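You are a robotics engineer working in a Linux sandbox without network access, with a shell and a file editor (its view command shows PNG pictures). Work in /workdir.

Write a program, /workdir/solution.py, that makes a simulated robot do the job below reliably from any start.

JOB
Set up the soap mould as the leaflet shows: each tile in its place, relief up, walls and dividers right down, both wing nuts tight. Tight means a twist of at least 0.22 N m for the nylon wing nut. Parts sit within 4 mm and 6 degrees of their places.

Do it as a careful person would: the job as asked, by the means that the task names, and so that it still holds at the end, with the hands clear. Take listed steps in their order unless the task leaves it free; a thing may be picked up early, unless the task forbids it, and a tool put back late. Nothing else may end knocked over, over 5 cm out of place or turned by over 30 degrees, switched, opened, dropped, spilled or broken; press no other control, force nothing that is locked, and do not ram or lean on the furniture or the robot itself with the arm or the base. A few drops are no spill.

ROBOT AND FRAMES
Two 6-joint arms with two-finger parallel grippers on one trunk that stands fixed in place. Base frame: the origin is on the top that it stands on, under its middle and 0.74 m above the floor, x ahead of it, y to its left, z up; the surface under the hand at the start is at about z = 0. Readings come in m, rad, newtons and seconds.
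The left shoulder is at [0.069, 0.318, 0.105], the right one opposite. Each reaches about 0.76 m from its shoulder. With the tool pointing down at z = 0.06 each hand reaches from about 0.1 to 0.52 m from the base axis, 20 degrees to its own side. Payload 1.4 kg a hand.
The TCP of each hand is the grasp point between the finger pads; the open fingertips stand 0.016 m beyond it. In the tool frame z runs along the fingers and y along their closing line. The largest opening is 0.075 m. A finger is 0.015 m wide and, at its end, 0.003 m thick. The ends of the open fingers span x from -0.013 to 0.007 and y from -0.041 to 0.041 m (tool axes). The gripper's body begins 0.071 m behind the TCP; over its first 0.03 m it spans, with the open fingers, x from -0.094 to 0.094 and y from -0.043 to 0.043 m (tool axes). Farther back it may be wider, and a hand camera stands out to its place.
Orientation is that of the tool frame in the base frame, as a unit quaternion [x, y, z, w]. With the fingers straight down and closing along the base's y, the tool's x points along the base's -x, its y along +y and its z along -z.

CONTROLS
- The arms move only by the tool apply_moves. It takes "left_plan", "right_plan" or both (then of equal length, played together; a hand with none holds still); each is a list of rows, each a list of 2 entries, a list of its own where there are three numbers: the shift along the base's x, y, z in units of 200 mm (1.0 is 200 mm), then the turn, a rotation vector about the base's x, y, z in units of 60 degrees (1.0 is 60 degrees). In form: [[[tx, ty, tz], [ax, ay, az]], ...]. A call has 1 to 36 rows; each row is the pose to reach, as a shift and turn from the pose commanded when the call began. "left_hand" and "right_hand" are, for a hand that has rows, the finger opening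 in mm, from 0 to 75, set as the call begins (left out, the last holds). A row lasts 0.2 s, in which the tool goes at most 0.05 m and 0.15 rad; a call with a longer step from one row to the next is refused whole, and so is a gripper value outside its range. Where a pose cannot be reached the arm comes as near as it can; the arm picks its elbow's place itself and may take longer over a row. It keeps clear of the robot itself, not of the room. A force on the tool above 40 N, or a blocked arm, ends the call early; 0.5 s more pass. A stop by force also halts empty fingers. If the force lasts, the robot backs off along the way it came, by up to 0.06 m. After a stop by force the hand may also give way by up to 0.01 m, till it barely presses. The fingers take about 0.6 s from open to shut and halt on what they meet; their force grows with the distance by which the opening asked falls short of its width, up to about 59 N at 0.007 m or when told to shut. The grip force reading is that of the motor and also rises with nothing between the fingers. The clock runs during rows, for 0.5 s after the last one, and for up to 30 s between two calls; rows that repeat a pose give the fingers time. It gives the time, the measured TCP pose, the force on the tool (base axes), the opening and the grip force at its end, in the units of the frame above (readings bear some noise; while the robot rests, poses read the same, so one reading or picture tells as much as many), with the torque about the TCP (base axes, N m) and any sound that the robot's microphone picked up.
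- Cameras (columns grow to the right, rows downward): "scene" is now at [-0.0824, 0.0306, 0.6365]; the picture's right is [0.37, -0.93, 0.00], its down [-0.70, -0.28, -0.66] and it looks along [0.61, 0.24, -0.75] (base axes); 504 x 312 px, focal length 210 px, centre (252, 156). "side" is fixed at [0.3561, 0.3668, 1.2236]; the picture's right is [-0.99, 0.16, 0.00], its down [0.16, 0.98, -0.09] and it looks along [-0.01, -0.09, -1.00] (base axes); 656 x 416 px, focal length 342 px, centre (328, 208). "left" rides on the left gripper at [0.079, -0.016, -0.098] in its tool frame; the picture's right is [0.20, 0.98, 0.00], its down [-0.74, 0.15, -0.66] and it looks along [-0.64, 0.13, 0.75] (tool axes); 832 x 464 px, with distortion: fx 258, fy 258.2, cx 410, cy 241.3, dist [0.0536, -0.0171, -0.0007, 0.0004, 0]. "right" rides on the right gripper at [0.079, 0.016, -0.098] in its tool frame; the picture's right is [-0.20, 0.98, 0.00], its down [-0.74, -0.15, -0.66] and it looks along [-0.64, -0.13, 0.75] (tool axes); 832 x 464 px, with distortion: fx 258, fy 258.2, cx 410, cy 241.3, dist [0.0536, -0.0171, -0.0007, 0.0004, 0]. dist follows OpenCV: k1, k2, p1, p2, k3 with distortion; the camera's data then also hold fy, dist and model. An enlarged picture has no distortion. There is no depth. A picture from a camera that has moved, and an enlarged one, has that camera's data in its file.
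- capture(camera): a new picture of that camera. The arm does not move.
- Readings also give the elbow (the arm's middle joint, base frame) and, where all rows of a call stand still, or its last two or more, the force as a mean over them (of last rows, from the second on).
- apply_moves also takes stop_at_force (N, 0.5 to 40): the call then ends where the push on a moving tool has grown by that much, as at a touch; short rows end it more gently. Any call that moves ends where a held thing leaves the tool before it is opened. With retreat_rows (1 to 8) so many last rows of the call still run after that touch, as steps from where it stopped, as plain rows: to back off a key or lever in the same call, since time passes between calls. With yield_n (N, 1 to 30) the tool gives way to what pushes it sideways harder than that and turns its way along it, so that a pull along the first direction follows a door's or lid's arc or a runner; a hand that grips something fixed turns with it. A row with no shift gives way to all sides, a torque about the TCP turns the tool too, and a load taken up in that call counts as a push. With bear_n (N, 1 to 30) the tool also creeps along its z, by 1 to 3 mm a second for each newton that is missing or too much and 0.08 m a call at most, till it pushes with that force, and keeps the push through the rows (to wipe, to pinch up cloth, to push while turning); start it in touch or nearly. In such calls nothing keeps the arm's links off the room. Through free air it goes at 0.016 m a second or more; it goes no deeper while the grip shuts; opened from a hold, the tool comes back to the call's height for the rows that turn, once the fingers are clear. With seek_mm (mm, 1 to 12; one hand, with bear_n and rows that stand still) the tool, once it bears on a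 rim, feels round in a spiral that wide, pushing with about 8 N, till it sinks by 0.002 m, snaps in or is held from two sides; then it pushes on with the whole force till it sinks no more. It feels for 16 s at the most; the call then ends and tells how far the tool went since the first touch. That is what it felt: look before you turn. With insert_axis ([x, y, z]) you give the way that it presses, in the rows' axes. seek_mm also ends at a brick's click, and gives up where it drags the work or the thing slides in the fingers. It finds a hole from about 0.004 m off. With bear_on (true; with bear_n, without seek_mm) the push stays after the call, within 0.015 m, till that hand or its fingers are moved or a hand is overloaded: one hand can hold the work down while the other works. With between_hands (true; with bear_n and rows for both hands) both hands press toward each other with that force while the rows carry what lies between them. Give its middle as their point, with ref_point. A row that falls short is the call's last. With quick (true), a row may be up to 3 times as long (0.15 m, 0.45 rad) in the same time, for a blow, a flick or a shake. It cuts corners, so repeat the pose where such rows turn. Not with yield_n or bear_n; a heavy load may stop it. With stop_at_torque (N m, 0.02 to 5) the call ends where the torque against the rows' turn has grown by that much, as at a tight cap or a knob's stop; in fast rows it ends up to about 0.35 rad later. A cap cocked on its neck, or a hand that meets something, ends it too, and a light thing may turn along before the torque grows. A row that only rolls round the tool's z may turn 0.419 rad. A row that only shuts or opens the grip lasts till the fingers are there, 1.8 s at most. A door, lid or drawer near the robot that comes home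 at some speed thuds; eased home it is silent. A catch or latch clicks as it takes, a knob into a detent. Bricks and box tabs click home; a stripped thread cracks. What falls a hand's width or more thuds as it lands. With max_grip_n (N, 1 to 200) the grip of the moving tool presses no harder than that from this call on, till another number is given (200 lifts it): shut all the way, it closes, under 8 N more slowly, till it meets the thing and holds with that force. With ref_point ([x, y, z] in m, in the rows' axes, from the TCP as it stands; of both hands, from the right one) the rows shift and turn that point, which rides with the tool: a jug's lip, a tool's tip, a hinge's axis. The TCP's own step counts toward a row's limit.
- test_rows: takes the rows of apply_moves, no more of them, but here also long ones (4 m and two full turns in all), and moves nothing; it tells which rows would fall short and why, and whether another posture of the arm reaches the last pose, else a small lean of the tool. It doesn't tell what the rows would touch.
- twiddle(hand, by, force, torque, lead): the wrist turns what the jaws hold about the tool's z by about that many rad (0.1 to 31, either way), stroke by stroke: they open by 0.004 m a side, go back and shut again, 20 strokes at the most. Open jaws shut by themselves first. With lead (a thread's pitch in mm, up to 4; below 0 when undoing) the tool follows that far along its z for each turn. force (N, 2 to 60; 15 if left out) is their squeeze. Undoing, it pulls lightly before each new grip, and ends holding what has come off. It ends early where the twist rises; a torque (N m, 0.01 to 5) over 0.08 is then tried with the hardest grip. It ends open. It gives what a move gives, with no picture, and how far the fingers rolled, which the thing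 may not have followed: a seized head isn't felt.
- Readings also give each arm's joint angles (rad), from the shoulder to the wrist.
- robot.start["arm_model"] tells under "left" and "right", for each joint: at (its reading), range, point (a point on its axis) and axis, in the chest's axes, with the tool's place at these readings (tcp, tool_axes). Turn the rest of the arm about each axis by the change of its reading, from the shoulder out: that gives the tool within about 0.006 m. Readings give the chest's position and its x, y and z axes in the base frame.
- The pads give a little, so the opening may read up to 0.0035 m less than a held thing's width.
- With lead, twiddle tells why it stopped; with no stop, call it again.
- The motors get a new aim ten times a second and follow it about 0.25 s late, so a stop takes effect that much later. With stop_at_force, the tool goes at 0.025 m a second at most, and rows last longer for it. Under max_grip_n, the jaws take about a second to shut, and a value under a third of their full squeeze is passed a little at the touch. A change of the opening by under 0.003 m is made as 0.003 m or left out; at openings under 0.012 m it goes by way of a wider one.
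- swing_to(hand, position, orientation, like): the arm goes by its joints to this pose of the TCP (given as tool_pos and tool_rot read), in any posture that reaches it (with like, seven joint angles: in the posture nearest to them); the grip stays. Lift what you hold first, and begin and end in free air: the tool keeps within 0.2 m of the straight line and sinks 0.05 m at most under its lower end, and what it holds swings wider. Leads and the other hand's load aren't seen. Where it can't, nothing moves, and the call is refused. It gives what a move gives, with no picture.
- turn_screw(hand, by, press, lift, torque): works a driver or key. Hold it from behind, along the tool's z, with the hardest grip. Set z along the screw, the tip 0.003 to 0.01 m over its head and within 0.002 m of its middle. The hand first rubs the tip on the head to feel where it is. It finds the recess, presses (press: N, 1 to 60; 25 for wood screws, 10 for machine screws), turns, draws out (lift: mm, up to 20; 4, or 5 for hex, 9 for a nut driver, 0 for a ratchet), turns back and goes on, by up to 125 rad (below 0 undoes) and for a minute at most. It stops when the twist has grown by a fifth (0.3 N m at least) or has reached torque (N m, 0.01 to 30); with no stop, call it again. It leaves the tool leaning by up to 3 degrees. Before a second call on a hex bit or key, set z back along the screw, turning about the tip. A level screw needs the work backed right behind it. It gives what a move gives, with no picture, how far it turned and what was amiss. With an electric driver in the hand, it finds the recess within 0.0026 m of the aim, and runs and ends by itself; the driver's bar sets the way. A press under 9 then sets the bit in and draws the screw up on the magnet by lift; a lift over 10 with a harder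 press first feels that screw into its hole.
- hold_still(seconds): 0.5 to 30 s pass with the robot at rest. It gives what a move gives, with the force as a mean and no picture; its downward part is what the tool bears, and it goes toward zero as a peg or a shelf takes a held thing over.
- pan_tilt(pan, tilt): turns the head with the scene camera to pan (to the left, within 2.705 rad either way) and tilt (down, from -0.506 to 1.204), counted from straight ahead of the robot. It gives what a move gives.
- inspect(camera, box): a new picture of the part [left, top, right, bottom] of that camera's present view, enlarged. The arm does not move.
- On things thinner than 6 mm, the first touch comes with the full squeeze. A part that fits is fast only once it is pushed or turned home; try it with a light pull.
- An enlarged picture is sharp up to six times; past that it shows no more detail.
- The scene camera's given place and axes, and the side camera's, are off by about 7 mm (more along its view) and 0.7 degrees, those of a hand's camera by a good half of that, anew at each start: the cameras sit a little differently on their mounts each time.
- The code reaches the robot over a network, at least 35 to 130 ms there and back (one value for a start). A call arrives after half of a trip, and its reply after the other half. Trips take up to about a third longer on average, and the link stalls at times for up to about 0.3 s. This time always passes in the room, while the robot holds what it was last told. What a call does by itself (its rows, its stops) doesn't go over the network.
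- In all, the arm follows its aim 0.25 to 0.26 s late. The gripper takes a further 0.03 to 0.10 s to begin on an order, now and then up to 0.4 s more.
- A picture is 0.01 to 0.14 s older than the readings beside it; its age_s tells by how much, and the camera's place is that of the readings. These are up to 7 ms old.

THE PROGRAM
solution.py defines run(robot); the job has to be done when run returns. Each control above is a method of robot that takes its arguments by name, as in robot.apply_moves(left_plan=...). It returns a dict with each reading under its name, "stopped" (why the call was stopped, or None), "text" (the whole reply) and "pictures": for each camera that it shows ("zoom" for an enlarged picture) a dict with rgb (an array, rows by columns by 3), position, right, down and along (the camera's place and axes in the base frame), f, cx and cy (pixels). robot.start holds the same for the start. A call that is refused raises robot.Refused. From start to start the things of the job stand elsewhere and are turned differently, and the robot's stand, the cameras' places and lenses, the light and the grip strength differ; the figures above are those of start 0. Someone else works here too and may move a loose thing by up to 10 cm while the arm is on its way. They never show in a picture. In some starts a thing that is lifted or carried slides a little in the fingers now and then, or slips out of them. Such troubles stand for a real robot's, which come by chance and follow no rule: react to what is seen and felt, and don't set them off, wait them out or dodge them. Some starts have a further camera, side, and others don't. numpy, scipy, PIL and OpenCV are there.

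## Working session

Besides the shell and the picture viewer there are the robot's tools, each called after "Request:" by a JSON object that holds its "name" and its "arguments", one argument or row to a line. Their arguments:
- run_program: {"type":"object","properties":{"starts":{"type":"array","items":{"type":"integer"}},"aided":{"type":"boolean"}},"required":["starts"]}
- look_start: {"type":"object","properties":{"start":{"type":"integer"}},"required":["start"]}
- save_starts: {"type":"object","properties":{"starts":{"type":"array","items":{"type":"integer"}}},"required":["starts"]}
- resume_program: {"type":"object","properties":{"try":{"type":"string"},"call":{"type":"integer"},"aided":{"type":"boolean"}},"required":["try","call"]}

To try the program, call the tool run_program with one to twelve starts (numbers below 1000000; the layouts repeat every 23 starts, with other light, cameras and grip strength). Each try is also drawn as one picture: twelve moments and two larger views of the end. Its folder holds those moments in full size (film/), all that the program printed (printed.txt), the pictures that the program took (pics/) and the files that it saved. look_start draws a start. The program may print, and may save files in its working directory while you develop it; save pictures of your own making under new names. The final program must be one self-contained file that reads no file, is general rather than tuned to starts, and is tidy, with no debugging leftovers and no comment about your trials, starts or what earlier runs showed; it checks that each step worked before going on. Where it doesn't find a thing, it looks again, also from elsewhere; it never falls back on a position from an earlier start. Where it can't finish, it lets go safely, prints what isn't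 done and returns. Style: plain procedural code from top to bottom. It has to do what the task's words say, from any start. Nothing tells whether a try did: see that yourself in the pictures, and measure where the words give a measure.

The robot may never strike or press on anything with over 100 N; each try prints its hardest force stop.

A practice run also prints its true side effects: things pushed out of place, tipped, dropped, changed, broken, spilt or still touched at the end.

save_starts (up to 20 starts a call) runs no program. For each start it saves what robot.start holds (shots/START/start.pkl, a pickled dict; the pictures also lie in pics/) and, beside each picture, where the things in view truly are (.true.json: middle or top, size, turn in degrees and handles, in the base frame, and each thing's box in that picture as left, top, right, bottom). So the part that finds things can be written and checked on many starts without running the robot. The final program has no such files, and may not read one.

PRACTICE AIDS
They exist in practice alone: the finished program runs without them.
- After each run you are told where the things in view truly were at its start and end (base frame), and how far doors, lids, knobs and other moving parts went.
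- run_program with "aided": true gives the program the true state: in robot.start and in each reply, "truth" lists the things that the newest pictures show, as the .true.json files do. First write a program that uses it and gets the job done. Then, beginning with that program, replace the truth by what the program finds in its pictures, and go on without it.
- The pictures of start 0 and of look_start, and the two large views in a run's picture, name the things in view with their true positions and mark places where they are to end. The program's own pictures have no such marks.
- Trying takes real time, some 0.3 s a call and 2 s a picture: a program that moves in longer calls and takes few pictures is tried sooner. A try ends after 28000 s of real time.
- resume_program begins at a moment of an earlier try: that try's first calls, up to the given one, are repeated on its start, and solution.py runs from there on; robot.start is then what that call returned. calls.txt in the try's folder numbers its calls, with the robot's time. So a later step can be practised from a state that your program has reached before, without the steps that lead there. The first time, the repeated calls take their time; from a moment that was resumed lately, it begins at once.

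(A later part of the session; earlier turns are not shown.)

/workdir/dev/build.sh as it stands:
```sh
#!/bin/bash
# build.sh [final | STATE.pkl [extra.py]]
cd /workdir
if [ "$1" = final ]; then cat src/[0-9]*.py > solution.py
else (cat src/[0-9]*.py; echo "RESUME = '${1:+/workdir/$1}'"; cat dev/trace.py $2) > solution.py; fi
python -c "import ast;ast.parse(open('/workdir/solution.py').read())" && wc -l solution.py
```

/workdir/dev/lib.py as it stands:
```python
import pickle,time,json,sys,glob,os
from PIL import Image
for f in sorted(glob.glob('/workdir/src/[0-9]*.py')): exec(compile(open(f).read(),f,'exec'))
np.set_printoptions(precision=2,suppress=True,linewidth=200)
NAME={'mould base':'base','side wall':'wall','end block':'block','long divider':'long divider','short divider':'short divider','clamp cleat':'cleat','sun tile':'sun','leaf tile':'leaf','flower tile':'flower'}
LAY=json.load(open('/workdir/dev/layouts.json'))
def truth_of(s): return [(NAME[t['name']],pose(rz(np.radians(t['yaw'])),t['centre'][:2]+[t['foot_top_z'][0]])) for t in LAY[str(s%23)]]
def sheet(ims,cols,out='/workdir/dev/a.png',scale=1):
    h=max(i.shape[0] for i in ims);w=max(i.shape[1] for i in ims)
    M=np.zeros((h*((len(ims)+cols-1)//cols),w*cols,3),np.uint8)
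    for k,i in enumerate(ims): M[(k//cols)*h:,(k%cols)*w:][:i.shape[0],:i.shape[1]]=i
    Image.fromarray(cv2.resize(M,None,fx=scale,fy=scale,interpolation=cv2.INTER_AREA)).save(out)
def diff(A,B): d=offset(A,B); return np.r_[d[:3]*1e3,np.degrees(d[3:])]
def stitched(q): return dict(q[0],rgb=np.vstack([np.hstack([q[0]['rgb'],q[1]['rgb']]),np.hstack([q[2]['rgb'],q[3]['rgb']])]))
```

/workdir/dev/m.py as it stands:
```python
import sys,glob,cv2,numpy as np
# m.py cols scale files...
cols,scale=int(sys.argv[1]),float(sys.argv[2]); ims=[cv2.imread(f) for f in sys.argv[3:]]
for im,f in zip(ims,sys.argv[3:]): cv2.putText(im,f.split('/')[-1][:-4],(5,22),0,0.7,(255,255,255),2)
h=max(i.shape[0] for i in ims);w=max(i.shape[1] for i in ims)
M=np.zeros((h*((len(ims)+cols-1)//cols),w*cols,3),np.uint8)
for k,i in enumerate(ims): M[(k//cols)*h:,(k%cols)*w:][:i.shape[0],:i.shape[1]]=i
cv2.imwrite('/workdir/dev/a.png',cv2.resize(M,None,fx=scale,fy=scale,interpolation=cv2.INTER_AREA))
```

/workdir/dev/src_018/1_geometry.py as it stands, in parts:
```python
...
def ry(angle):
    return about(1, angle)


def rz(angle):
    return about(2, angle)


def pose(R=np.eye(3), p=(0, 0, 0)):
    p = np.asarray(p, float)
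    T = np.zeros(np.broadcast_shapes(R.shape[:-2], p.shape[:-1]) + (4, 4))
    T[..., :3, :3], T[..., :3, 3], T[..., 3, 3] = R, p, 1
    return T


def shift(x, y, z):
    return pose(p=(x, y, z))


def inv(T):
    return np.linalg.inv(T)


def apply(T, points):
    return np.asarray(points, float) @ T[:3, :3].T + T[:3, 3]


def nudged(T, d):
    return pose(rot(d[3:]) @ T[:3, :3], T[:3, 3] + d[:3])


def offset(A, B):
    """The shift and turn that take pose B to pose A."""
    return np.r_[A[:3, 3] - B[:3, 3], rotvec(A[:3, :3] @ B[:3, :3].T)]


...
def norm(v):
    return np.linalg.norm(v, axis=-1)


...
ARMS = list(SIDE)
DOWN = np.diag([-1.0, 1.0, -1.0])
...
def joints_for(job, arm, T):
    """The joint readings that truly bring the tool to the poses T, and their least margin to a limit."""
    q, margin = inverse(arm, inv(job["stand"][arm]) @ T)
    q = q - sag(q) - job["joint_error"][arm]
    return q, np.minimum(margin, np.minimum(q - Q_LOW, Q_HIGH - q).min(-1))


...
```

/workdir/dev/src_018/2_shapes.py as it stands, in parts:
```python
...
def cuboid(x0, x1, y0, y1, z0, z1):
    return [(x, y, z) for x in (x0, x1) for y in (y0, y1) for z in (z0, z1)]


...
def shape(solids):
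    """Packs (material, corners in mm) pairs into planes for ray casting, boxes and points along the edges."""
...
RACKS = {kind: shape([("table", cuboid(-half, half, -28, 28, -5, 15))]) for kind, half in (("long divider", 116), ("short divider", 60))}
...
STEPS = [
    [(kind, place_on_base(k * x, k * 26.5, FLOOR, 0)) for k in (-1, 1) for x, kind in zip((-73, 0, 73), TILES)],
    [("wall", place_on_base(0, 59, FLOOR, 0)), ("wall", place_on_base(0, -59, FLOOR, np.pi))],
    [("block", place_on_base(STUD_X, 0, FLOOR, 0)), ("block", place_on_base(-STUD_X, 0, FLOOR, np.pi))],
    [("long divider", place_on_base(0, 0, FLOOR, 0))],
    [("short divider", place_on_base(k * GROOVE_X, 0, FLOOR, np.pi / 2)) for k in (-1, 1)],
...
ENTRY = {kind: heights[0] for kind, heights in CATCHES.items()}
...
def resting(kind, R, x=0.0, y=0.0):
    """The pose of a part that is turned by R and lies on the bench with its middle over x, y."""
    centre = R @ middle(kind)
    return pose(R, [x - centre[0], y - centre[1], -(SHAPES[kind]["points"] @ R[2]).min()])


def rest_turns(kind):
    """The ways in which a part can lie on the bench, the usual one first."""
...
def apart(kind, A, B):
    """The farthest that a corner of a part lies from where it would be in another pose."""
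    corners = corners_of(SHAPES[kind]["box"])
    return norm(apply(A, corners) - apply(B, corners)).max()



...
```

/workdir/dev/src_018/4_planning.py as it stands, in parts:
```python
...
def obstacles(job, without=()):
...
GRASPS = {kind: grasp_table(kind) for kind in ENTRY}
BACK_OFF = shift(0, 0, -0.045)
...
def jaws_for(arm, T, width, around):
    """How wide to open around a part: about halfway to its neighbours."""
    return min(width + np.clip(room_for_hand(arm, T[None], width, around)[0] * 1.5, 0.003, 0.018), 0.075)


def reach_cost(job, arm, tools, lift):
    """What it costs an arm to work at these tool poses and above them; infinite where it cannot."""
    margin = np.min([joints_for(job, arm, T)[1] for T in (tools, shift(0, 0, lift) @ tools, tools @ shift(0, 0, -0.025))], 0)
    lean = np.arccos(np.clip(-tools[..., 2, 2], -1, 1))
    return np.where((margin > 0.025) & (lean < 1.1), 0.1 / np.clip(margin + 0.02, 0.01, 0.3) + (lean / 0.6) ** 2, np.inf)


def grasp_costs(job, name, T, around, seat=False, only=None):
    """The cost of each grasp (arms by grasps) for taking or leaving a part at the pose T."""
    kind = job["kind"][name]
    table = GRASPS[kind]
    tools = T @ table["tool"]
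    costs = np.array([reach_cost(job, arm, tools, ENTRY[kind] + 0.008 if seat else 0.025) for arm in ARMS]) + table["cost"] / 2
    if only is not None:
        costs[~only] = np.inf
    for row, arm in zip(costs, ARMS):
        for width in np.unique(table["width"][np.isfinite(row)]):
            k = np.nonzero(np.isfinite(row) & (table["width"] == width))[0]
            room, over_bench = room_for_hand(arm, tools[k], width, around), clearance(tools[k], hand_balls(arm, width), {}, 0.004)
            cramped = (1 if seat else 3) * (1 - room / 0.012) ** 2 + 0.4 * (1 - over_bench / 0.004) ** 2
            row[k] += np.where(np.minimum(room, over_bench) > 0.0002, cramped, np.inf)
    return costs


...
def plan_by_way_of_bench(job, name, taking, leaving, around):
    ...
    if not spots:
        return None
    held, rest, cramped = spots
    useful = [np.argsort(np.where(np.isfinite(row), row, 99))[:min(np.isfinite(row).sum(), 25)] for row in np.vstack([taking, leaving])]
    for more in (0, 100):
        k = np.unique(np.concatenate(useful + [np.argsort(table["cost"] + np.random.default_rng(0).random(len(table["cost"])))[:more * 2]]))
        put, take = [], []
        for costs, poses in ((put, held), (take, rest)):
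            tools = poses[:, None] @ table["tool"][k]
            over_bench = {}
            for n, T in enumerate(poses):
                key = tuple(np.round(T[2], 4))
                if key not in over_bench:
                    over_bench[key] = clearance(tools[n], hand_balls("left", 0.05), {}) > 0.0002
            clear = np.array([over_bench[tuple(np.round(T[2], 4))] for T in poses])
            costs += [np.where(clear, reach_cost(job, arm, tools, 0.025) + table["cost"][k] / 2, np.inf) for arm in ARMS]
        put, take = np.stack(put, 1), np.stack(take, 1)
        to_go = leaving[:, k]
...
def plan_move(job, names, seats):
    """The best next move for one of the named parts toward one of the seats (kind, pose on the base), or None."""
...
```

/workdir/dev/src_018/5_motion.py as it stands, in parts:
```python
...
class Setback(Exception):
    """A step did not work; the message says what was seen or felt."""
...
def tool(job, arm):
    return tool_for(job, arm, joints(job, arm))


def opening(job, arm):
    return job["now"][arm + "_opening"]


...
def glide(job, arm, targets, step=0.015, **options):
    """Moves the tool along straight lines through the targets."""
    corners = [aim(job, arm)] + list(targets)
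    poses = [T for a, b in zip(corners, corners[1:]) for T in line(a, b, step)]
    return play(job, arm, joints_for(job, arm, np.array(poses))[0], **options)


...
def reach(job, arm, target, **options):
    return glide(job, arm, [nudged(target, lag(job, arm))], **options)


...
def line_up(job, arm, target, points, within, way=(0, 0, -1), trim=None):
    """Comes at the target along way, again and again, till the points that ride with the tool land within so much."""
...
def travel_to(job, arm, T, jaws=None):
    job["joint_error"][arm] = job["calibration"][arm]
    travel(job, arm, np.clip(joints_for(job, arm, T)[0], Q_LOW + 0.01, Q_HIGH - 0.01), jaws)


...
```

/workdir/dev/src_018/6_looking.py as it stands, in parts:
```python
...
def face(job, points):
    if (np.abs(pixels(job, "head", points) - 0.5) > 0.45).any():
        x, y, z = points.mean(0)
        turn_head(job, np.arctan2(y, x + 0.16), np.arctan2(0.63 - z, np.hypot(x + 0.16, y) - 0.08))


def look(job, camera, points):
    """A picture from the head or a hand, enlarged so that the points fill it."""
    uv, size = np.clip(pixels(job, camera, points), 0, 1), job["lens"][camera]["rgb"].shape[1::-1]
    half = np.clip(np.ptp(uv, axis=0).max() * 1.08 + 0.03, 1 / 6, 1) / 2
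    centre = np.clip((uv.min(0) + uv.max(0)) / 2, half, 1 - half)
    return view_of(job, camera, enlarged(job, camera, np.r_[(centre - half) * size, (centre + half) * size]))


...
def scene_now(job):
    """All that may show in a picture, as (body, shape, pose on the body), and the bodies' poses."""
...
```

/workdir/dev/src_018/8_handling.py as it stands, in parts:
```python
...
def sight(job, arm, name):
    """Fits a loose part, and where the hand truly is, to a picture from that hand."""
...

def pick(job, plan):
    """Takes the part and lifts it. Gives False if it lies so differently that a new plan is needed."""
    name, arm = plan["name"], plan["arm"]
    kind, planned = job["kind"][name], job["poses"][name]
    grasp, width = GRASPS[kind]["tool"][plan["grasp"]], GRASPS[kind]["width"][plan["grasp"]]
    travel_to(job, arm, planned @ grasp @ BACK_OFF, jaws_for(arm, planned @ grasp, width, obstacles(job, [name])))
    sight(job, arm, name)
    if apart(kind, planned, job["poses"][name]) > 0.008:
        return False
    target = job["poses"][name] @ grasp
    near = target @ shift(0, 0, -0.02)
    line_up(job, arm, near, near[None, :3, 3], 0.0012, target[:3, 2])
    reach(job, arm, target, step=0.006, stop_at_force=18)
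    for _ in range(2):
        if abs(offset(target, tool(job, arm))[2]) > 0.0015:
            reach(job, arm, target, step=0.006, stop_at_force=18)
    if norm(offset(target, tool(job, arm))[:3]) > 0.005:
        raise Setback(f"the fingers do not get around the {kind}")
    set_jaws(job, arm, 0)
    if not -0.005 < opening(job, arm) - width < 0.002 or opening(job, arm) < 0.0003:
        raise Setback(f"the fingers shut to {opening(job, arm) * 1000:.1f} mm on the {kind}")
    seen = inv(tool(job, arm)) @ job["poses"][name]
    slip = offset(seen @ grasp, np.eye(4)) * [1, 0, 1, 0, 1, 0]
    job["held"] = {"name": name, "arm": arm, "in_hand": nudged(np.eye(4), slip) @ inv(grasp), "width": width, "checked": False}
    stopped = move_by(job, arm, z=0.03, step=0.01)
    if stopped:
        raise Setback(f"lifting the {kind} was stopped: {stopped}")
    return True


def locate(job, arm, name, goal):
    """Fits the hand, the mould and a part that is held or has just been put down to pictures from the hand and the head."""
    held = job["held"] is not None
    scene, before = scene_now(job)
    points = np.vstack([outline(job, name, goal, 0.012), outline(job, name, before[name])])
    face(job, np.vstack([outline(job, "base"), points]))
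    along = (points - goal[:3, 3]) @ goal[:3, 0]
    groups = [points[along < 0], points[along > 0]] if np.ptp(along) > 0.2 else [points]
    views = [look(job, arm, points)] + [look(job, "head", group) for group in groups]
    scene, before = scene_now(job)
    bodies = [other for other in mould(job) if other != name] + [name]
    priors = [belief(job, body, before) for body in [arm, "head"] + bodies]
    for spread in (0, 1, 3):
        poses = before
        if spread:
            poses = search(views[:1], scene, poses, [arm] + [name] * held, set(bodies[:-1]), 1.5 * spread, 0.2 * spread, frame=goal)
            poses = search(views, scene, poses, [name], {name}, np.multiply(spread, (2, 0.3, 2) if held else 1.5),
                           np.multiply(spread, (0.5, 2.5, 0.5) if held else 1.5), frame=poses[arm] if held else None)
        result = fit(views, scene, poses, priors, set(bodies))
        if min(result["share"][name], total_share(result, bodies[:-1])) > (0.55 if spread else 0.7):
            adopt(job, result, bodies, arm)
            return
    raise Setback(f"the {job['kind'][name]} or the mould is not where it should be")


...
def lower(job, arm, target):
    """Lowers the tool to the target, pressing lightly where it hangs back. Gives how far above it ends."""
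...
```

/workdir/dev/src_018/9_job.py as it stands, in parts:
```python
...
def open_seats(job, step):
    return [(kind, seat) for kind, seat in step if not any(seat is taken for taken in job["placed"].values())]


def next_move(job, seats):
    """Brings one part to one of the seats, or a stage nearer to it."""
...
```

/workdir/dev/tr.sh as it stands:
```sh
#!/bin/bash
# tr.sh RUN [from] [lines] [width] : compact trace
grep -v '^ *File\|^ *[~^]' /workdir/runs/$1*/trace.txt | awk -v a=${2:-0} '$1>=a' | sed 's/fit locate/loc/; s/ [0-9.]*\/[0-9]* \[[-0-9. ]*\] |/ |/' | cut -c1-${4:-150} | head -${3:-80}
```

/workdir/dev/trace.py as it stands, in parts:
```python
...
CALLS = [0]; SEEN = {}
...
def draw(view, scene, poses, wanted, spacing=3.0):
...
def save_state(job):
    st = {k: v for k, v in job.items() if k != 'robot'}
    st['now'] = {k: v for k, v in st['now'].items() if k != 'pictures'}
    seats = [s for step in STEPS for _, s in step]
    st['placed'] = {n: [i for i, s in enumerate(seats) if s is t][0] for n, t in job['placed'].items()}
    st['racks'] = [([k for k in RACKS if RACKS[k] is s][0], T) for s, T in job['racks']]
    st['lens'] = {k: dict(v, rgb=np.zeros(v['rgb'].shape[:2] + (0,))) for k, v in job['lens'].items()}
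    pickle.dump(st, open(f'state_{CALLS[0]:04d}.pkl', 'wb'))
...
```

View /workdir/runs/018_start25/film.png

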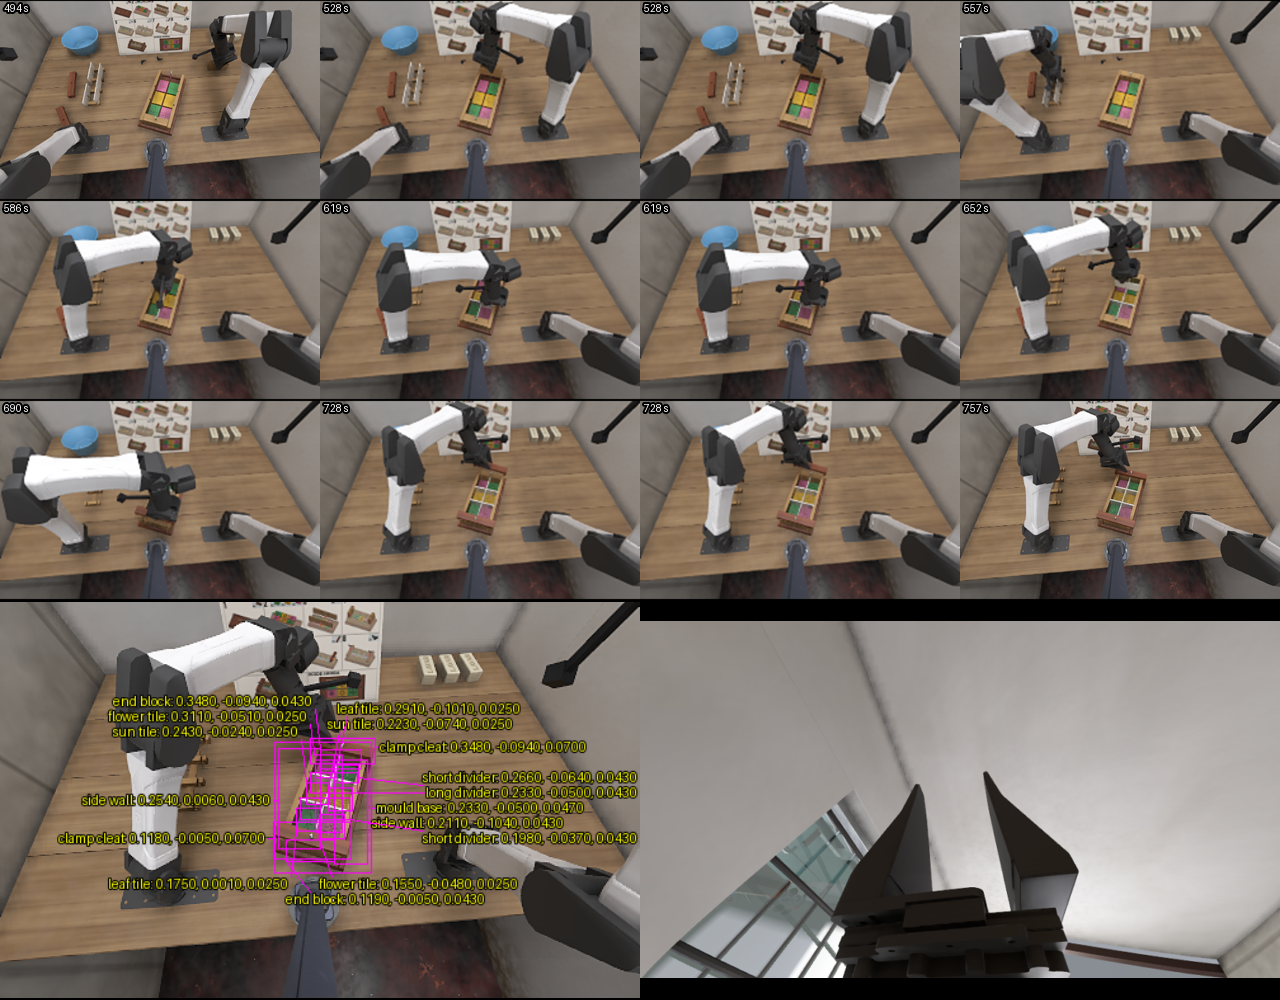

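```bash
cd /workdir && sed -i 's/    log(.end., f"real/    if "job" in locals(): save_state(job)\n    log("end", f"real/' dev/trace.py && tail -4 dev/trace.py && cat > dev/nut1.py <<'EOF'
exec(open('dev/lib.py').read())
job={'stand':{a:np.eye(4) for a in ARMS},'joint_error':{a:np.zeros(6) for a in ARMS}}
yaws=np.radians(np.arange(0,360,5))
for s in range(23):
    B=[T for k,T in truth_of(s) if k=='base'][0]
    out=[]
    for k in (-1,1):
        p=apply(B,[k*0.1228,0,0.082])
        row=[]
        for tilt in (0,7.5,15,22.5,30):
            best=[]
            for arm in ARMS:
                ms=[]
                for h in (0.024,0.036):
                    tools=pose(rz(yaws),p+[0,0,h-0.016])@pose(ry(np.radians(-tilt))@DOWN)@shift(0,0,-0.016)
                    q,m=joints_for(job,arm,tools)
                    ms.append(m)
                m=np.min(ms,0)
                w=np.array([np.roll(m,-i)[:37].min() for i in range(72)])
                best.append((w.max(),int((w>0.03).sum())*5))
            b=max(best); row.append(f"{b[0]:5.2f}/{b[1]:<3d}")
        out.append((p[0],f"{(p[:2]*1e3).round()} "+' '.join(row)))
    print(s,' | '.join(o[1] for o in sorted(out)))
EOF
python dev/nut1.py
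```

```text
    except Exception:
        log(traceback.format_exc()[-500:]); print(traceback.format_exc()[-100:])
    if "job" in locals(): save_state(job)
    log("end", f"real={time.time() - T0:.0f}")
0 [315. 354.]  0.24/70   0.24/60   0.21/50   0.18/40   0.13/25  | [327. 108.]  0.17/65   0.21/55   0.20/50   0.17/35   0.12/15 
1 [147.   9.]  0.20/70   0.23/60   0.21/50   0.17/40   0.13/20  | [385. -51.] -0.08/0    0.07/50   0.05/10   0.01/0   -0.03/0  
2 [119.  -5.]  0.21/70   0.23/60   0.21/50   0.18/40   0.13/25  | [349. -93.]  0.12/65   0.18/55   0.17/50   0.14/25   0.10/15 
3 [147. 167.]  0.16/80   0.14/65   0.11/50   0.07/20  -0.06/0   | [393. 159.]  0.10/65   0.17/60   0.15/50   0.12/25   0.07/10 
4 [153.  -9.]  0.20/70   0.23/60   0.20/50   0.17/40   0.12/20  | [399.   9.] -0.26/0   -0.06/0   -0.08/0   -0.11/0   -0.16/0  
5 [335. 362.]  0.23/70   0.23/60   0.21/50   0.17/40   0.12/30  | [343. 116.]  0.15/65   0.20/60   0.18/50   0.15/30   0.10/20 
6 [132. -19.]  0.22/65   0.24/60   0.22/50   0.19/35   0.14/25  | [374. -65.]  0.01/0    0.12/60   0.10/30   0.07/10   0.02/0  
7 [102. -15.]  0.22/70   0.23/60   0.21/50   0.18/40   0.13/25  | [348. -19.] -0.04/0    0.10/55   0.08/20   0.05/5    0.01/0  
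8 [149.  -3.]  0.20/70   0.22/60   0.20/50   0.17/40   0.12/20  | [391. -49.] -0.12/0    0.06/40   0.04/10   0.00/0   -0.05/0  
9 [197. -74.]  0.24/70   0.24/60   0.22/50   0.18/35   0.13/25  | [337. 128.]  0.17/70   0.21/60   0.19/50   0.16/40   0.11/20 
10 [191. 198.]  0.17/80   0.15/65   0.12/50   0.08/20  -0.02/0   | [355.  16.] -0.09/0    0.08/55   0.06/10   0.03/0   -0.01/0  
11 [291. -83.]  0.19/70   0.22/60   0.20/50   0.17/40   0.12/20  | [383. 145.]  0.11/65   0.18/55   0.16/50   0.13/25   0.09/15 
12 [115.  -5.]  0.21/65   0.23/60   0.21/50   0.18/40   0.14/25  | [361.  -5.] -0.19/0    0.04/15   0.03/0   -0.00/0   -0.04/0  
13 [276. 325.]  0.23/75   0.22/60   0.19/50   0.15/35   0.10/20  | [280.  79.]  0.19/65   0.23/55   0.21/45   0.18/35   0.14/25 
14 [292. -96.]  0.20/65   0.23/60   0.21/50   0.17/40   0.13/20  | [330. 146.]  0.19/65   0.23/55   0.21/50   0.18/35   0.14/25 
15 [137. 137.]  0.19/75   0.18/65   0.15/45   0.11/35   0.05/5   | [373.  69.]  0.02/0    0.13/60   0.11/30   0.07/10   0.03/5  
16 [273. -83.]  0.20/65   0.23/60   0.21/50   0.18/40   0.14/25  | [285. 163.]  0.24/70   0.24/60   0.22/50   0.18/40   0.13/25 
17 [274.  56.]  0.17/65   0.22/60   0.20/50   0.16/40   0.12/20  | [300. 300.]  0.24/75   0.23/65   0.21/45   0.18/35   0.13/25 
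18 [237. -96.]  0.23/70   0.24/60   0.22/50   0.19/35   0.14/25  | [283. 146.]  0.23/65   0.24/60   0.22/45   0.19/35   0.14/25 
19 [324. 106.]  0.17/65   0.21/60   0.19/50   0.16/35   0.12/20  | [328. 352.]  0.23/70   0.24/60   0.22/50   0.18/35   0.14/25 
20 [332. -10.] -0.02/0    0.11/60   0.08/20   0.05/10   0.01/0   | [340. 236.]  0.22/70   0.23/60   0.21/50   0.18/40   0.13/25 
21 [206. 253.]  0.15/80   0.13/65   0.10/40   0.05/10  -0.08/0   | [232.   9.]  0.15/65   0.20/55   0.19/50   0.16/35   0.12/15 
22 [167.   5.]  0.19/65   0.23/55   0.21/45   0.18/35   0.14/25  | [411.  27.] -0.24/0   -0.06/0   -0.08/0   -0.12/0   -0.18/0  
```

```bash
cd /workdir && python - <<'EOF'
p='src/4_planning.py'; s=open(p).read()
s=s.replace('''def grasp_costs(job, name, T, around, seat=False, only=None):
    """The cost of each grasp (arms by grasps) for taking or leaving a part at the pose T."""
    kind = job["kind"][name]
    table = GRASPS[kind]
    tools = T @ table["tool"]
    costs = np.array([reach_cost(job, arm, tools, ENTRY[kind] + 0.008 if seat else 0.025) for arm in ARMS]) + table["cost"] / 2
''','''def lies_flat(kind, T):
    return kind == "nut" and abs(T[2, 2]) < 0.5


def as_gripped(kind, T):
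    """The pose that a part's grasps go by. A lying nut has one wing on the bench; the hand follows that slope only a little."""
    if not lies_flat(kind, T):
        return T
    roll = np.arctan(T[2, 0] / T[2, 1])
    return pose(T[:3, :3] @ rz(-0.7 * roll), np.r_[T[:2, 3], 0.0075 + 0.007 * abs(roll)])


def grasp_costs(job, name, T, around, seat=False, only=None):
    """The cost of each grasp (arms by grasps) for taking or leaving a part at the pose T."""
    kind = job["kind"][name]
    table = GRASPS[kind]
    tools = as_gripped(kind, T) @ table["tool"]
    costs = np.array([reach_cost(job, arm, tools, ENTRY[kind] + 0.008 if seat else 0.025) for arm in ARMS]) + table["cost"] / 2
    if kind == "nut" and seat:
        costs[:, table["tool"][:, 2, 2] > -0.98] = np.inf
''')
s=s.replace('''            tools = poses[:, None] @ table["tool"][k]
''','''            tools = np.array([as_gripped(kind, T) for T in poses])[:, None] @ table["tool"][k]
''')
open(p,'w').write(s)
EOF
cat > dev/nut2.py <<'EOF'
exec(open('dev/lib.py').read())
job=pickle.load(open('runs/018_start25/state_0473.pkl','rb')); seats=[s for step in STEPS for _,s in step]
job['placed']={n:seats[i] for n,i in job['placed'].items()}; job['racks']=[(RACKS[k],T) for k,T in job['racks']]
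G=GRASPS['nut']
for T,c in zip(G['tool'],G['cost']):
    if T[0,1]>0: print(round(np.degrees(np.arctan2(T[1,2],-T[2,2]))), (T[:3,3]*1e3).round(1), round(c,2), end=' | ')
print()
rng=np.random.default_rng(0)
for i in range(14):
    T=job['poses']['nut 1'] if i==0 else resting('nut',rz(rng.uniform(0,6.3))@rest_turns('nut')[i%2],rng.uniform(0.45,0.55),rng.uniform(-0.08,0.0))
    J=dict(job,poses=dict(job['poses'],**{'nut 1':T})); out=f"{(T[:2,3]*1e3).round()} ax {np.degrees(np.arctan2(T[1,2],T[0,2])):.0f}: "
    t=time.time()
    for hop in range(5):
        p=plan_move(J,['nut 1'],STEPS[6])
        if not p: out+='NONE'; break
        g=G['tool'][p['grasp']]; l1=np.degrees(np.arccos(-(J['poses']['nut 1']@g)[2,2])); l2=np.degrees(np.arccos(-(p['goal']@g)[2,2]))
        out+=f"[{p['arm'][0]} h{p['hops']} c{p['cost']:.1f} lean {l1:.0f}>{l2:.0f} up{p['rest'][2,2]:.0f} {(p['goal'][:2,3]*1e3).round()}] "
        if p['seat'] is not None: break
        J['poses']['nut 1']=p['rest']
    print(out,f"{time.time()-t:.1f}s")
EOF
python dev/nut2.py
```

```text
0 [ 0. -1. 24.] 0.61 | 7 [ 0.  -2.1 23.8] 0.67 | 15 [ 0.  -3.2 23.5] 0.68 | 22 [ 0.  -4.2 23. ] 0.68 | 30 [ 0.  -7.9 25.8] 0.88 | 38 [ 0.  -9.2 23.8] 0.85 | 45 [  0.  -10.1  21.7] 0.85 | 53 [  0.  -10.8  19.5] 0.85 | 60 [  0.  -11.2  17.3] 0.88 | 68 [  0.  -11.2  16.3] 0.88 | 75 [  0.  -11.   15.6] 0.79 | 82 [  0.  -10.5  15. ] 0.72 | 90 [ 0.  -9.7 14.5] 0.61 | 98 [  0.  -10.2  14. ] 0.74 | 105 [  0.  -10.5  13.5] 0.77 | 112 [  0.  -10.5  12.8] 0.77 | 120 [  0.  -10.2  12. ] 0.77 | 128 [ 0.  -9.6  9.9] 0.79 | 135 [ 0.  -8.7  7.9] 0.73 | 142 [ 0.  -7.6  6. ] 0.79 | 150 [ 0.  -6.2  4.2] 0.84 | 158 [ 0.  -2.3  7.3] 0.68 | 165 [ 0.  -1.2  7. ] 0.66 | 172 [ 0.  -0.1  6.9] 0.68 | 180 [0. 1. 7.] 0.67 | -173 [0.  2.1 7.2] 0.67 | -165 [0.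  3.2 7.5] 0.68 | -158 [0.  4.2 8. ] 0.68 | -150 [0.  7.9 5.2] 0.88 | -142 [0.  9.2 7.2] 0.85 | -135 [ 0.  10.1  9.3] 0.85 | -128 [ 0.  10.8 11.5] 0.85 | -120 [ 0.  11.2 13.7] 0.88 | -112 [ 0.  11.2 14.7] 0.88 | -105 [ 0.  11.  15.4] 0.79 | -98 [ 0.  10.5 16. ] 0.72 | -90 [ 0.   9.7 16.5] 0.6 | -83 [ 0.  10.2 17. ] 0.74 | -75 [ 0.  10.5 17.5] 0.77 | -68 [ 0.  10.5 18.2] 0.77 | -60 [ 0.  10.2 19. ] 0.77 | -53 [ 0.   9.6 21.1] 0.79 | -45 [ 0.   8.7 23.1] 0.73 | -38 [ 0.   7.6 25. ] 0.79 | -30 [ 0.   6.2 26.8] 0.85 | -22 [ 0.   2.3 23.7] 0.68 | -15 [ 0.   1.2 24. ] 0.67 | -8 [ 0.   0.1 24.1] 0.68 | 
[499.  59.] ax -125: [r h2 c7.0 lean 33>45 up1 [ 209. -362.]] [r h1 c1.5 lean 8>7 up1 [342. -90.]]  0.6s
[485. -84.] ax 140: [r h2 c6.7 lean 40>38 up1 [ 209. -362.]] [r h1 c1.5 lean 8>7 up1 [342. -90.]]  0.6s
[530.   4.] ax -84: NONE 0.1s
[530. -45.] ax 129: NONE 0.1s
[536. -70.] ax -112: [r h2 c6.8 lean 47>30 up1 [ 246. -358.]] [r h1 c1.5 lean 8>7 up1 [342. -90.]]  0.5s
[462. -15.] ax -141: NONE 0.1s
[527. -32.] ax -27: [l h3 c14.2 lean 47>45 up0 [380.  49.]] [r h2 c6.1 lean 30>45 up1 [ 209. -362.]] [r h1 c1.5 lean 8>7 up1 [342. -90.]]  1.7s
[482. -81.] ax 18: NONE 0.1s
[509. -21.] ax -45: NONE 0.1s
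[496.  -8.] ax 132: [l h2 c5.6 lean 40>38 up1 [281.  82.]] [r h1 c1.5 lean 8>7 up1 [342. -90.]]  0.6s
[520. -17.] ax -96: [r h2 c7.3 lean 33>45 up1 [ 209. -362.]] [r h1 c1.5 lean 8>7 up1 [342. -90.]]  0.6s
[499. -73.] ax 159: NONE 0.1s
[513. -57.] ax 170: NONE 0.1s
[538. -16.] ax 85: NONE 0.1s
```

```bash
cd /workdir && python - <<'EOF'
p='src/8_handling.py'; s=open(p).read()
old=s[s.index('def pick('):s.index('def locate(')]
s=s.replace(old,'''def pick(job, plan):
    """Takes the part and lifts it. Gives False if it lies so differently that a new plan is needed."""
    name, arm = plan["name"], plan["arm"]
    kind, planned = job["kind"][name], job["poses"][name]
    grasp, width = GRASPS[kind]["tool"][plan["grasp"]], GRASPS[kind]["width"][plan["grasp"]]
    target = as_gripped(kind, planned) @ grasp
    travel_to(job, arm, target @ BACK_OFF, jaws_for(arm, target, width, obstacles(job, [name])))
    sight(job, arm, name)
    if apart(kind, planned, job["poses"][name]) > 0.008:
        return False
    target = as_gripped(kind, job["poses"][name]) @ grasp
    if lies_flat(kind, planned):
        line_up(job, arm, shift(0, 0, 0.008) @ target, target[None, :3, 3], 0.001)
        lower(job, arm, shift(0, 0, -0.004) @ target)
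    else:
        near = target @ shift(0, 0, -0.02)
        line_up(job, arm, near, near[None, :3, 3], 0.0012, target[:3, 2])
        reach(job, arm, target, step=0.006, stop_at_force=18)
        for _ in range(2):
            if abs(offset(target, tool(job, arm))[2]) > 0.0015:
                reach(job, arm, target, step=0.006, stop_at_force=18)
    if norm(offset(target, tool(job, arm))[:3]) > 0.005:
        raise Setback(f"the fingers do not get around the {kind}")
    set_jaws(job, arm, 0)
    if not -0.005 < opening(job, arm) - width < 0.002 or opening(job, arm) < 0.0003:
        raise Setback(f"the fingers shut to {opening(job, arm) * 1000:.1f} mm on the {kind}")
    seen = inv(tool(job, arm)) @ as_gripped(kind, job["poses"][name])
    slip = offset(seen @ grasp, np.eye(4)) * [1, 0, 1, 0, 1, 0]
    job["held"] = {"name": name, "arm": arm, "in_hand": nudged(np.eye(4), slip) @ inv(grasp), "width": width, "checked": False}
    stopped = glide(job, arm, [shift(0, 0, 0.03) @ tool(job, arm)], step=0.01)
    if stopped:
        raise Setback(f"lifting the {kind} was stopped: {stopped}")
    return True


''')
open(p,'w').write(s)
EOF
cat > dev/x.py <<'EOF'
def snap(job, arm, tag, r=0.035, head=True):
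    pts = apply(tool(job, arm), np.array(cuboid(-r, r, -r, r, 0.012 - r, 0.012 + r)))
    if head: face(job, pts)
    views = [look(job, arm, pts)] + ([look(job, 'head', pts)] if head else [])
    scene, poses = scene_now(job)
    ims = [draw(v, scene, poses, [n for n in job['poses'] if 'nut' in n] + ['base'], 6.0) for v in views]
    cv2.imwrite(f'snap_{CALLS[0]:04d}_{tag}.jpg', np.hstack([np.pad(i, ((0, 464 - i.shape[0]), (0, 0), (0, 0))) for i in ims])[..., ::-1], [1, 92])
_sj = set_jaws
def set_jaws(job, arm, w, *a):
    if 'snap' in job: snap(job, arm, 'before')
    _sj(job, arm, w, *a)
    if 'snap' in job: snap(job, arm, 'after')
def EXPERIMENT(job):
    next_move(job, open_seats(job, STEPS[5]))
    save_state(job)
    job['snap'] = 1
    next_move(job, open_seats(job, STEPS[6]))
    del job['snap']
EOF
dev/build.sh runs/018_start25/state_0473.pkl dev/x.py
```

```text
1885 solution.py
```

Request:
{"name": "resume_program", "arguments": {
  "try": "018_start25",
  "call": 473
}}

```text
start 25: the program ran to its end; ended at 766 s after 32 calls; force stops 0; side effects: none; picture: runs/019_start25/film.png
truly, at the start (base frame, m): mould base middle [0.234, -0.049, 0.047], turned 159.0 degrees; flower tile middle [0.346, -0.232, 0.007], turned 176.0 degrees; sun tile middle [0.51, -0.32, 0.007], turned 21.0 degrees; leaf tile middle [0.326, -0.542, 0.007], turned -146.0 degrees; leaf tile middle [0.476, -0.223, 0.007], turned -1.0 degrees; sun tile middle [0.244, -0.232, 0.007], turned 173.0 degrees; flower tile middle [0.41, -0.413, 0.007], turned -35.0 degrees; long divider middle [0.356, 0.271, 0.03], turned 0.0 degrees; side wall middle [0.376, 0.128, 0.025], turned -4.0 degrees; end block middle [0.18, -0.379, 0.025], turned -21.0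 degrees; short divider middle [0.286, 0.319, 0.03], turned 0.0 degrees; clamp cleat middle [0.171, 0.406, 0.012], turned -59.0 degrees; side wall middle [0.365, 0.202, 0.025], turned -11.0 degrees; end block middle [0.53, -0.533, 0.025], turned 20.0 degrees; short divider middle [0.426, 0.319, 0.03], turned 0.0 degrees; clamp cleat middle [0.374, 0.416, 0.012], turned -82.0 degrees
truly, at the end (base frame, m): mould base middle [0.233, -0.05, 0.047], turned 159.0 degrees; flower tile middle [0.155, -0.048, 0.025], turned 159.0 degrees; sun tile middle [0.223, -0.074, 0.025], turned -21.0 degrees; leaf tile middle [0.175, 0.001, 0.025], turned -21.0 degrees; leaf tile middle [0.291, -0.101, 0.025], turned -21.0 degrees; sun tile middle [0.243, -0.025, 0.025], turned -21.0 degrees; flower tile middle [0.311, -0.051, 0.025], turned 159.0 degrees; long divider middle [0.233, -0.05, 0.043], turned -21.0 degrees; side wall middle [0.212, -0.104, 0.043], turned 159.0 degrees; end block middle [0.119, -0.005, 0.043], turned 159.0 degrees; short divider middle [0.198, -0.037, 0.043], turned -111.0 degrees; clamp cleat middle [0.348, -0.094, 0.07], turned -21.0 degrees; side wall middle [0.254, 0.006, 0.043], turned -21.0 degrees; end block middle [0.348, -0.094, 0.043], turned -21.0 degrees; short divider middle [0.266, -0.064, 0.043], turned -111.0 degrees; clamp cleat middle [0.118, -0.005, 0.07], turned 158.0 degrees
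```

```bash
cd /workdir && dev/tr.sh 019 495 100 130; ls runs/019*/s*; python dev/m.py 2 0.55 runs/019*/snap* $(ls runs/019*/fit*sight.jpg | tail -1)
```

```text
496 lower [-0.2 -0.3 -0.6 0. -0.1 0. ] z 91.8 F[1 0 0] lag[0 0 -6]
496 misfit cleat [0.4 3.4] [0. 0.4 3.4 0. 0.1 0. ]
497 lower [0. 0. 2.2 0. -0.1 0. ] z 88.6 F[1 -1 5] lag[0 0 -8]
497 misfit cleat [0.1 0.2] [0. 0. 0.2 0. 0.1 0. ]
499 set_jaws left 37.1 -> 37.4 0.2 at [344.9 -82.3 89. ] F[1 -1 0] lag[0 0 2]
502 loc x1 left | cleat 1 0.89/354 [-0.4 -0.6 -0.1 0. 0.1 0.1]
502 misfit cleat [0.8 -0.1] [-0.4 -0.6 -0.1 0. 0.1 0.1]
502 ==== next_move t=750 real=192
502 plan_move nut 2 right g32 seat None cost 9.5 hops 3
504 TEXT apply_moves right joints allow a turn about the tool's z of: [0.0, -0.349]
505 fit sight x1 right | nut 2 0.61/182 [0.1 0. 0. 3.9 -2.1 -0.4]
505 end real=200
runs/019_start25/solution.py
runs/019_start25/state_0473.pkl
runs/019_start25/state_0502.pkl
runs/019_start25/state_0505.pkl[ WARN:0@0.007] global loadsave.cpp:275 findDecoder imread_('runs/019*/snap*'): can't open/read file: check file path/integrity
Traceback (most recent call last):
  File "/workdir/dev/m.py", line 5, in <module>
    h=max(i.shape[0] for i in ims);w=max(i.shape[1] for i in ims)
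  File "/workdir/dev/m.py", line 5, in <genexpr>
    h=max(i.shape[0] for i in ims);w=max(i.shape[1] for i in ims)
          ^^^^^^^
AttributeError: 'NoneType' object has no attribute 'shape'
```

View /workdir/dev/a.png

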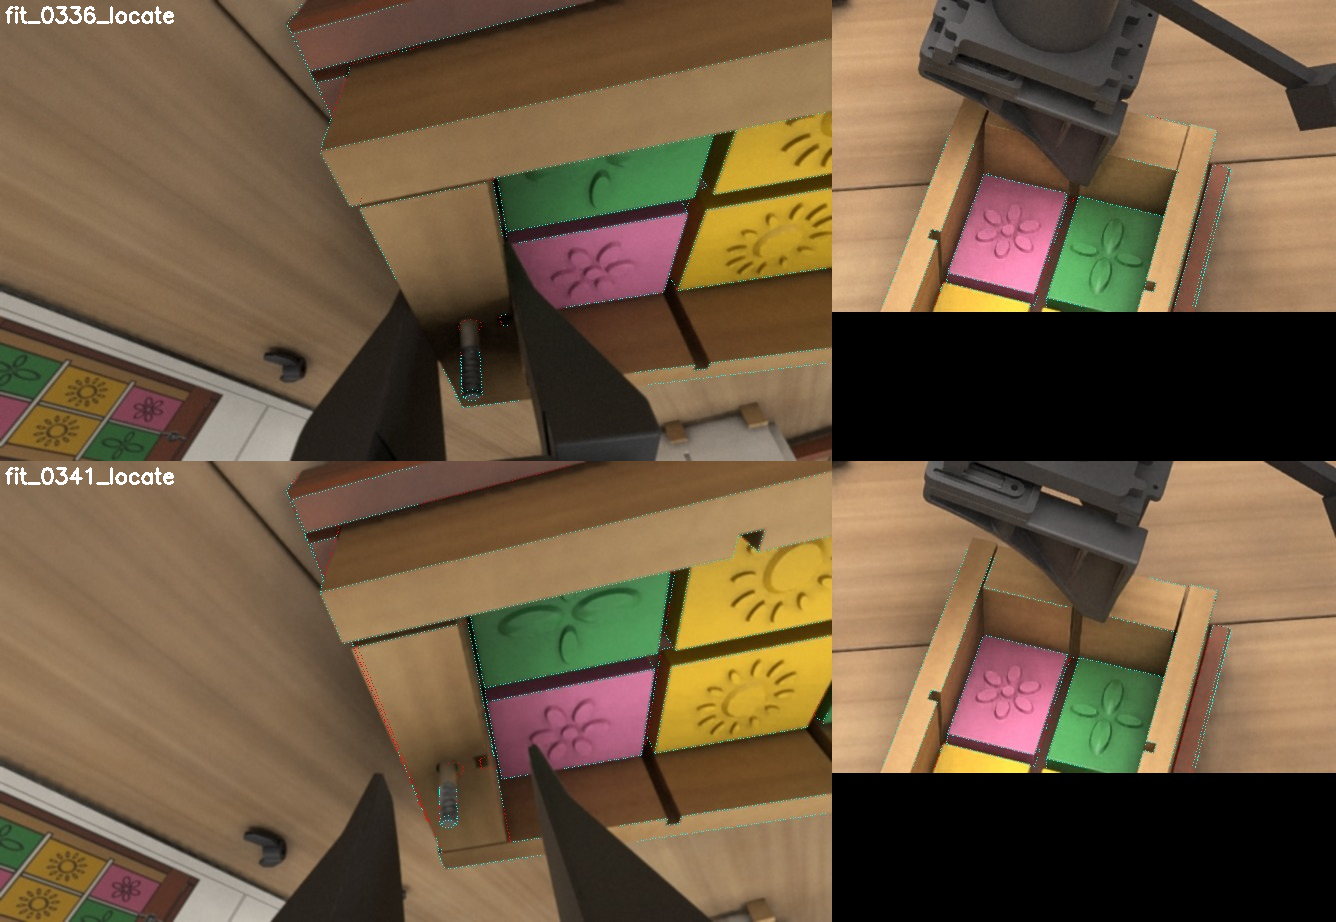

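```bash
cd /workdir && python - <<'EOF'
exec(open('dev/lib.py').read())
for f in ('0502','0505'):
    J=pickle.load(open(f'runs/019_start25/state_{f}.pkl','rb'))
    for n in ('nut 1','nut 2'):
        T=J['poses'][n]; print(n,T[:3,3]*1e3,'x',T[:3,0],'z',T[:3,2])
EOF
```

```text
nut 1 [498.58  59.47   6.76] x [ 0.8  -0.56 -0.21] z [-0.58 -0.82 -0.01]
nut 2 [503.18 -37.03   6.76] x [ 0.64  0.74 -0.23] z [ 0.76 -0.65 -0.  ]
nut 1 [498.58  59.47   6.76] x [ 0.8  -0.56 -0.21] z [-0.58 -0.82 -0.01]
nut 2 [508.22 -38.12   6.78] x [ 0.57  0.8  -0.18] z [ 0.82 -0.58 -0.01]
```

View /workdir/runs/019_start25/fit_0505_sight.jpg

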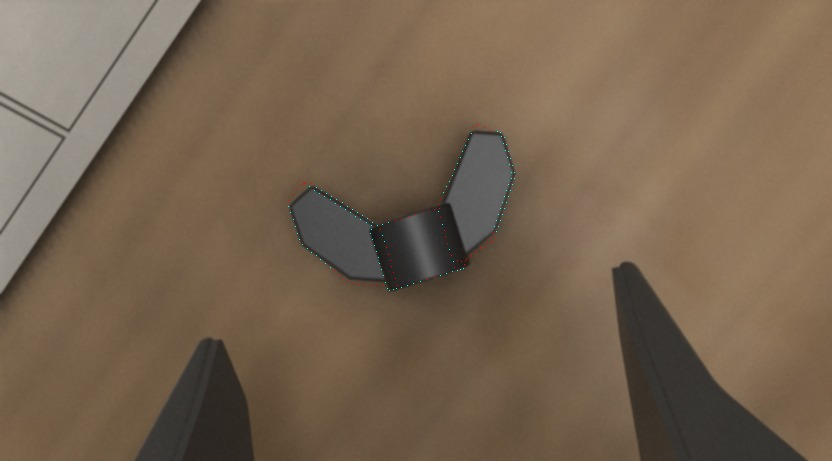

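```bash
cd /workdir && python - <<'EOF'
s=open('dev/x.py').read()
open('dev/snap.py','w').write(s[:s.index('def EXPERIMENT')])
EOF
cat dev/snap.py > dev/x.py; cat >> dev/x.py <<'EOF'
def EXPERIMENT(job):
    job['snap'] = 1
    for i in range(3):
        next_move(job, open_seats(job, STEPS[6]))
        if any(job['poses'][n][2, 2] > 0.9 for n in ('nut 1', 'nut 2')): break
    del job['snap']
EOF
dev/build.sh runs/019_start25/state_0505.pkl dev/x.py
```

```text
1885 solution.py
```

Request:
{"name": "resume_program", "arguments": {
  "try": "019_start25",
  "call": 505
}}

```text
start 25: the program ran to its end; ended at 822 s after 38 calls; force stops 0; side effects: mould side0 is still touched; picture: runs/020_start25/film.png
truly, at the start (base frame, m): mould base middle [0.234, -0.049, 0.047], turned 159.0 degrees; flower tile middle [0.346, -0.232, 0.007], turned 176.0 degrees; sun tile middle [0.51, -0.32, 0.007], turned 21.0 degrees; leaf tile middle [0.326, -0.542, 0.007], turned -146.0 degrees; leaf tile middle [0.476, -0.223, 0.007], turned -1.0 degrees; sun tile middle [0.244, -0.232, 0.007], turned 173.0 degrees; flower tile middle [0.41, -0.413, 0.007], turned -35.0 degrees; long divider middle [0.356, 0.271, 0.03], turned 0.0 degrees; side wall middle [0.376, 0.128, 0.025], turned -4.0 degrees; end block middle [0.18, -0.379, 0.025], turned -21.0 degrees; short divider middle [0.286, 0.319, 0.03], turned 0.0 degrees; clamp cleat middle [0.171, 0.406, 0.012], turned -59.0 degrees; side wall middle [0.365, 0.202, 0.025], turned -11.0 degrees; end block middle [0.53, -0.533, 0.025], turned 20.0 degrees; short divider middle [0.426, 0.319, 0.03], turned 0.0 degrees; clamp cleat middle [0.374, 0.416, 0.012], turned -82.0 degrees
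truly, at the end (base frame, m): mould base middle [0.234, -0.05, 0.047], turned 159.0 degrees; flower tile middle [0.156, -0.048, 0.025], turned 159.0 degrees; sun tile middle [0.224, -0.074, 0.025], turned -21.0 degrees; leaf tile middle [0.175, 0.001, 0.025], turned -21.0 degrees; leaf tile middle [0.292, -0.101, 0.025], turned -21.0 degrees; sun tile middle [0.243, -0.025, 0.025], turned -21.0 degrees; flower tile middle [0.311, -0.051, 0.025], turned 159.0 degrees; long divider middle [0.233, -0.049, 0.043], turned -21.0 degrees; side wall middle [0.214, -0.103, 0.043], turned 159.0 degrees; end block middle [0.119, -0.004, 0.043], turned 159.0 degrees; short divider middle [0.199, -0.036, 0.043], turned -111.0 degrees; clamp cleat middle [0.349, -0.094, 0.07], turned -21.0 degrees; side wall middle [0.255, 0.006, 0.043], turned -21.0 degrees; end block middle [0.349, -0.094, 0.043], turned -21.0 degrees; short divider middle [0.267, -0.062, 0.043], turned -111.0 degrees; clamp cleat middle [0.119, -0.004, 0.07], turned 159.0 degrees
he fingers do not get around the {kind}")
<run_path>.Setback: the fingers do not get around the nut
```

```bash
cd /workdir && dev/tr.sh 020 495 100 130; ls runs/020*/s*; python dev/m.py 2 0.55 runs/020*/snap*
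```

```text
505 ==== next_move t=766 real=34
505 plan_move nut 2 right g33 seat None cost 9.3 hops 3
506 TEXT apply_moves right joints allow a turn about the tool's z of: [0.175, -0.175]
507 fit sight x1 right | nut 2 0.55/190 [0.1 -0.1 0. 1.5 -1.4 0. ]
508 TEXT apply_moves right joints allow a turn about the tool's z of: [0.524, -0.175]
509 line_up [-0.9 -0.2 -1.1 0.4 0.2 0. ] F[0 0 0] lag[1 -1 6]
513 lower [1.4 1.5 2. 0.8 -0.6 0. ] z 17.6 F[1 1 0] lag[0 -3 -4]
516 set_jaws right 0.0 -> 37.0 50.0 at [522.9 -46.4 17.4] F[-2 -1 0] lag[-1 -2 -4]
523 line_up [0.3 -1. 0.3 -0.5 -0.3 -0.2] F[0 1 1] lag[0 1 -1]
527 set_jaws right 56.0 -> 55.9 0.0 at [209.4 -315.6 22.6] F[-1 1 0] lag[0 -1 -13]
530 ==== next_move t=797 real=50
530 plan_move nut 2 right g89 seat None cost 5.6 hops 2
533 fit sight x1 right | nut 2 0.47/182 [0. 0. 0. -2.4 0.4 -0.9]
534 TEXT apply_moves the right forearm leant on something, up to 16 N
535 TEXT apply_moves the right forearm leant on something, up to 19 N
542 TEXT apply_moves hardest press of base, trunk or arm so far: 34 N
542 line_up [2.6 2.7 1.1 0.5 -0.7 0.2] F[-5 -1 9] lag[-18 -19 -14]
543 STOPPED apply_moves stopped in row 3 (right hand): the arm was blocked (forearm on something outside); the commanded pose is n
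543 TEXT apply_moves hardest press of base, trunk or arm so far: 47 N
543 TEXT apply_moves stops so far: 1
543 TEXT apply_moves stopped in row 3 (right hand): the arm was blocked (forearm on something outside); the commanded pose is now 
543 lower [2.5 3. 11.6 0.7 -0.9 0.4] z 25.5 F[-4 -2 10] lag[0 0 0]
543 (job)
 next_move(job, open_seats(job, STEPS[6]))
 return _next_move(job, seats)
 if pick(job, plan):
 raise Setback(f"the fingers do not get around the {kind}")
<run_path>.Setback: the fingers do not get around the nut
543 end real=67
runs/020_start25/snap_0515_before.jpg
runs/020_start25/snap_0518_after.jpg
runs/020_start25/snap_0526_before.jpg
runs/020_start25/snap_0529_after.jpg
runs/020_start25/solution.py
runs/020_start25/state_0505.pkl
runs/020_start25/state_0530.pkl
runs/020_start25/state_0543.pkl
```

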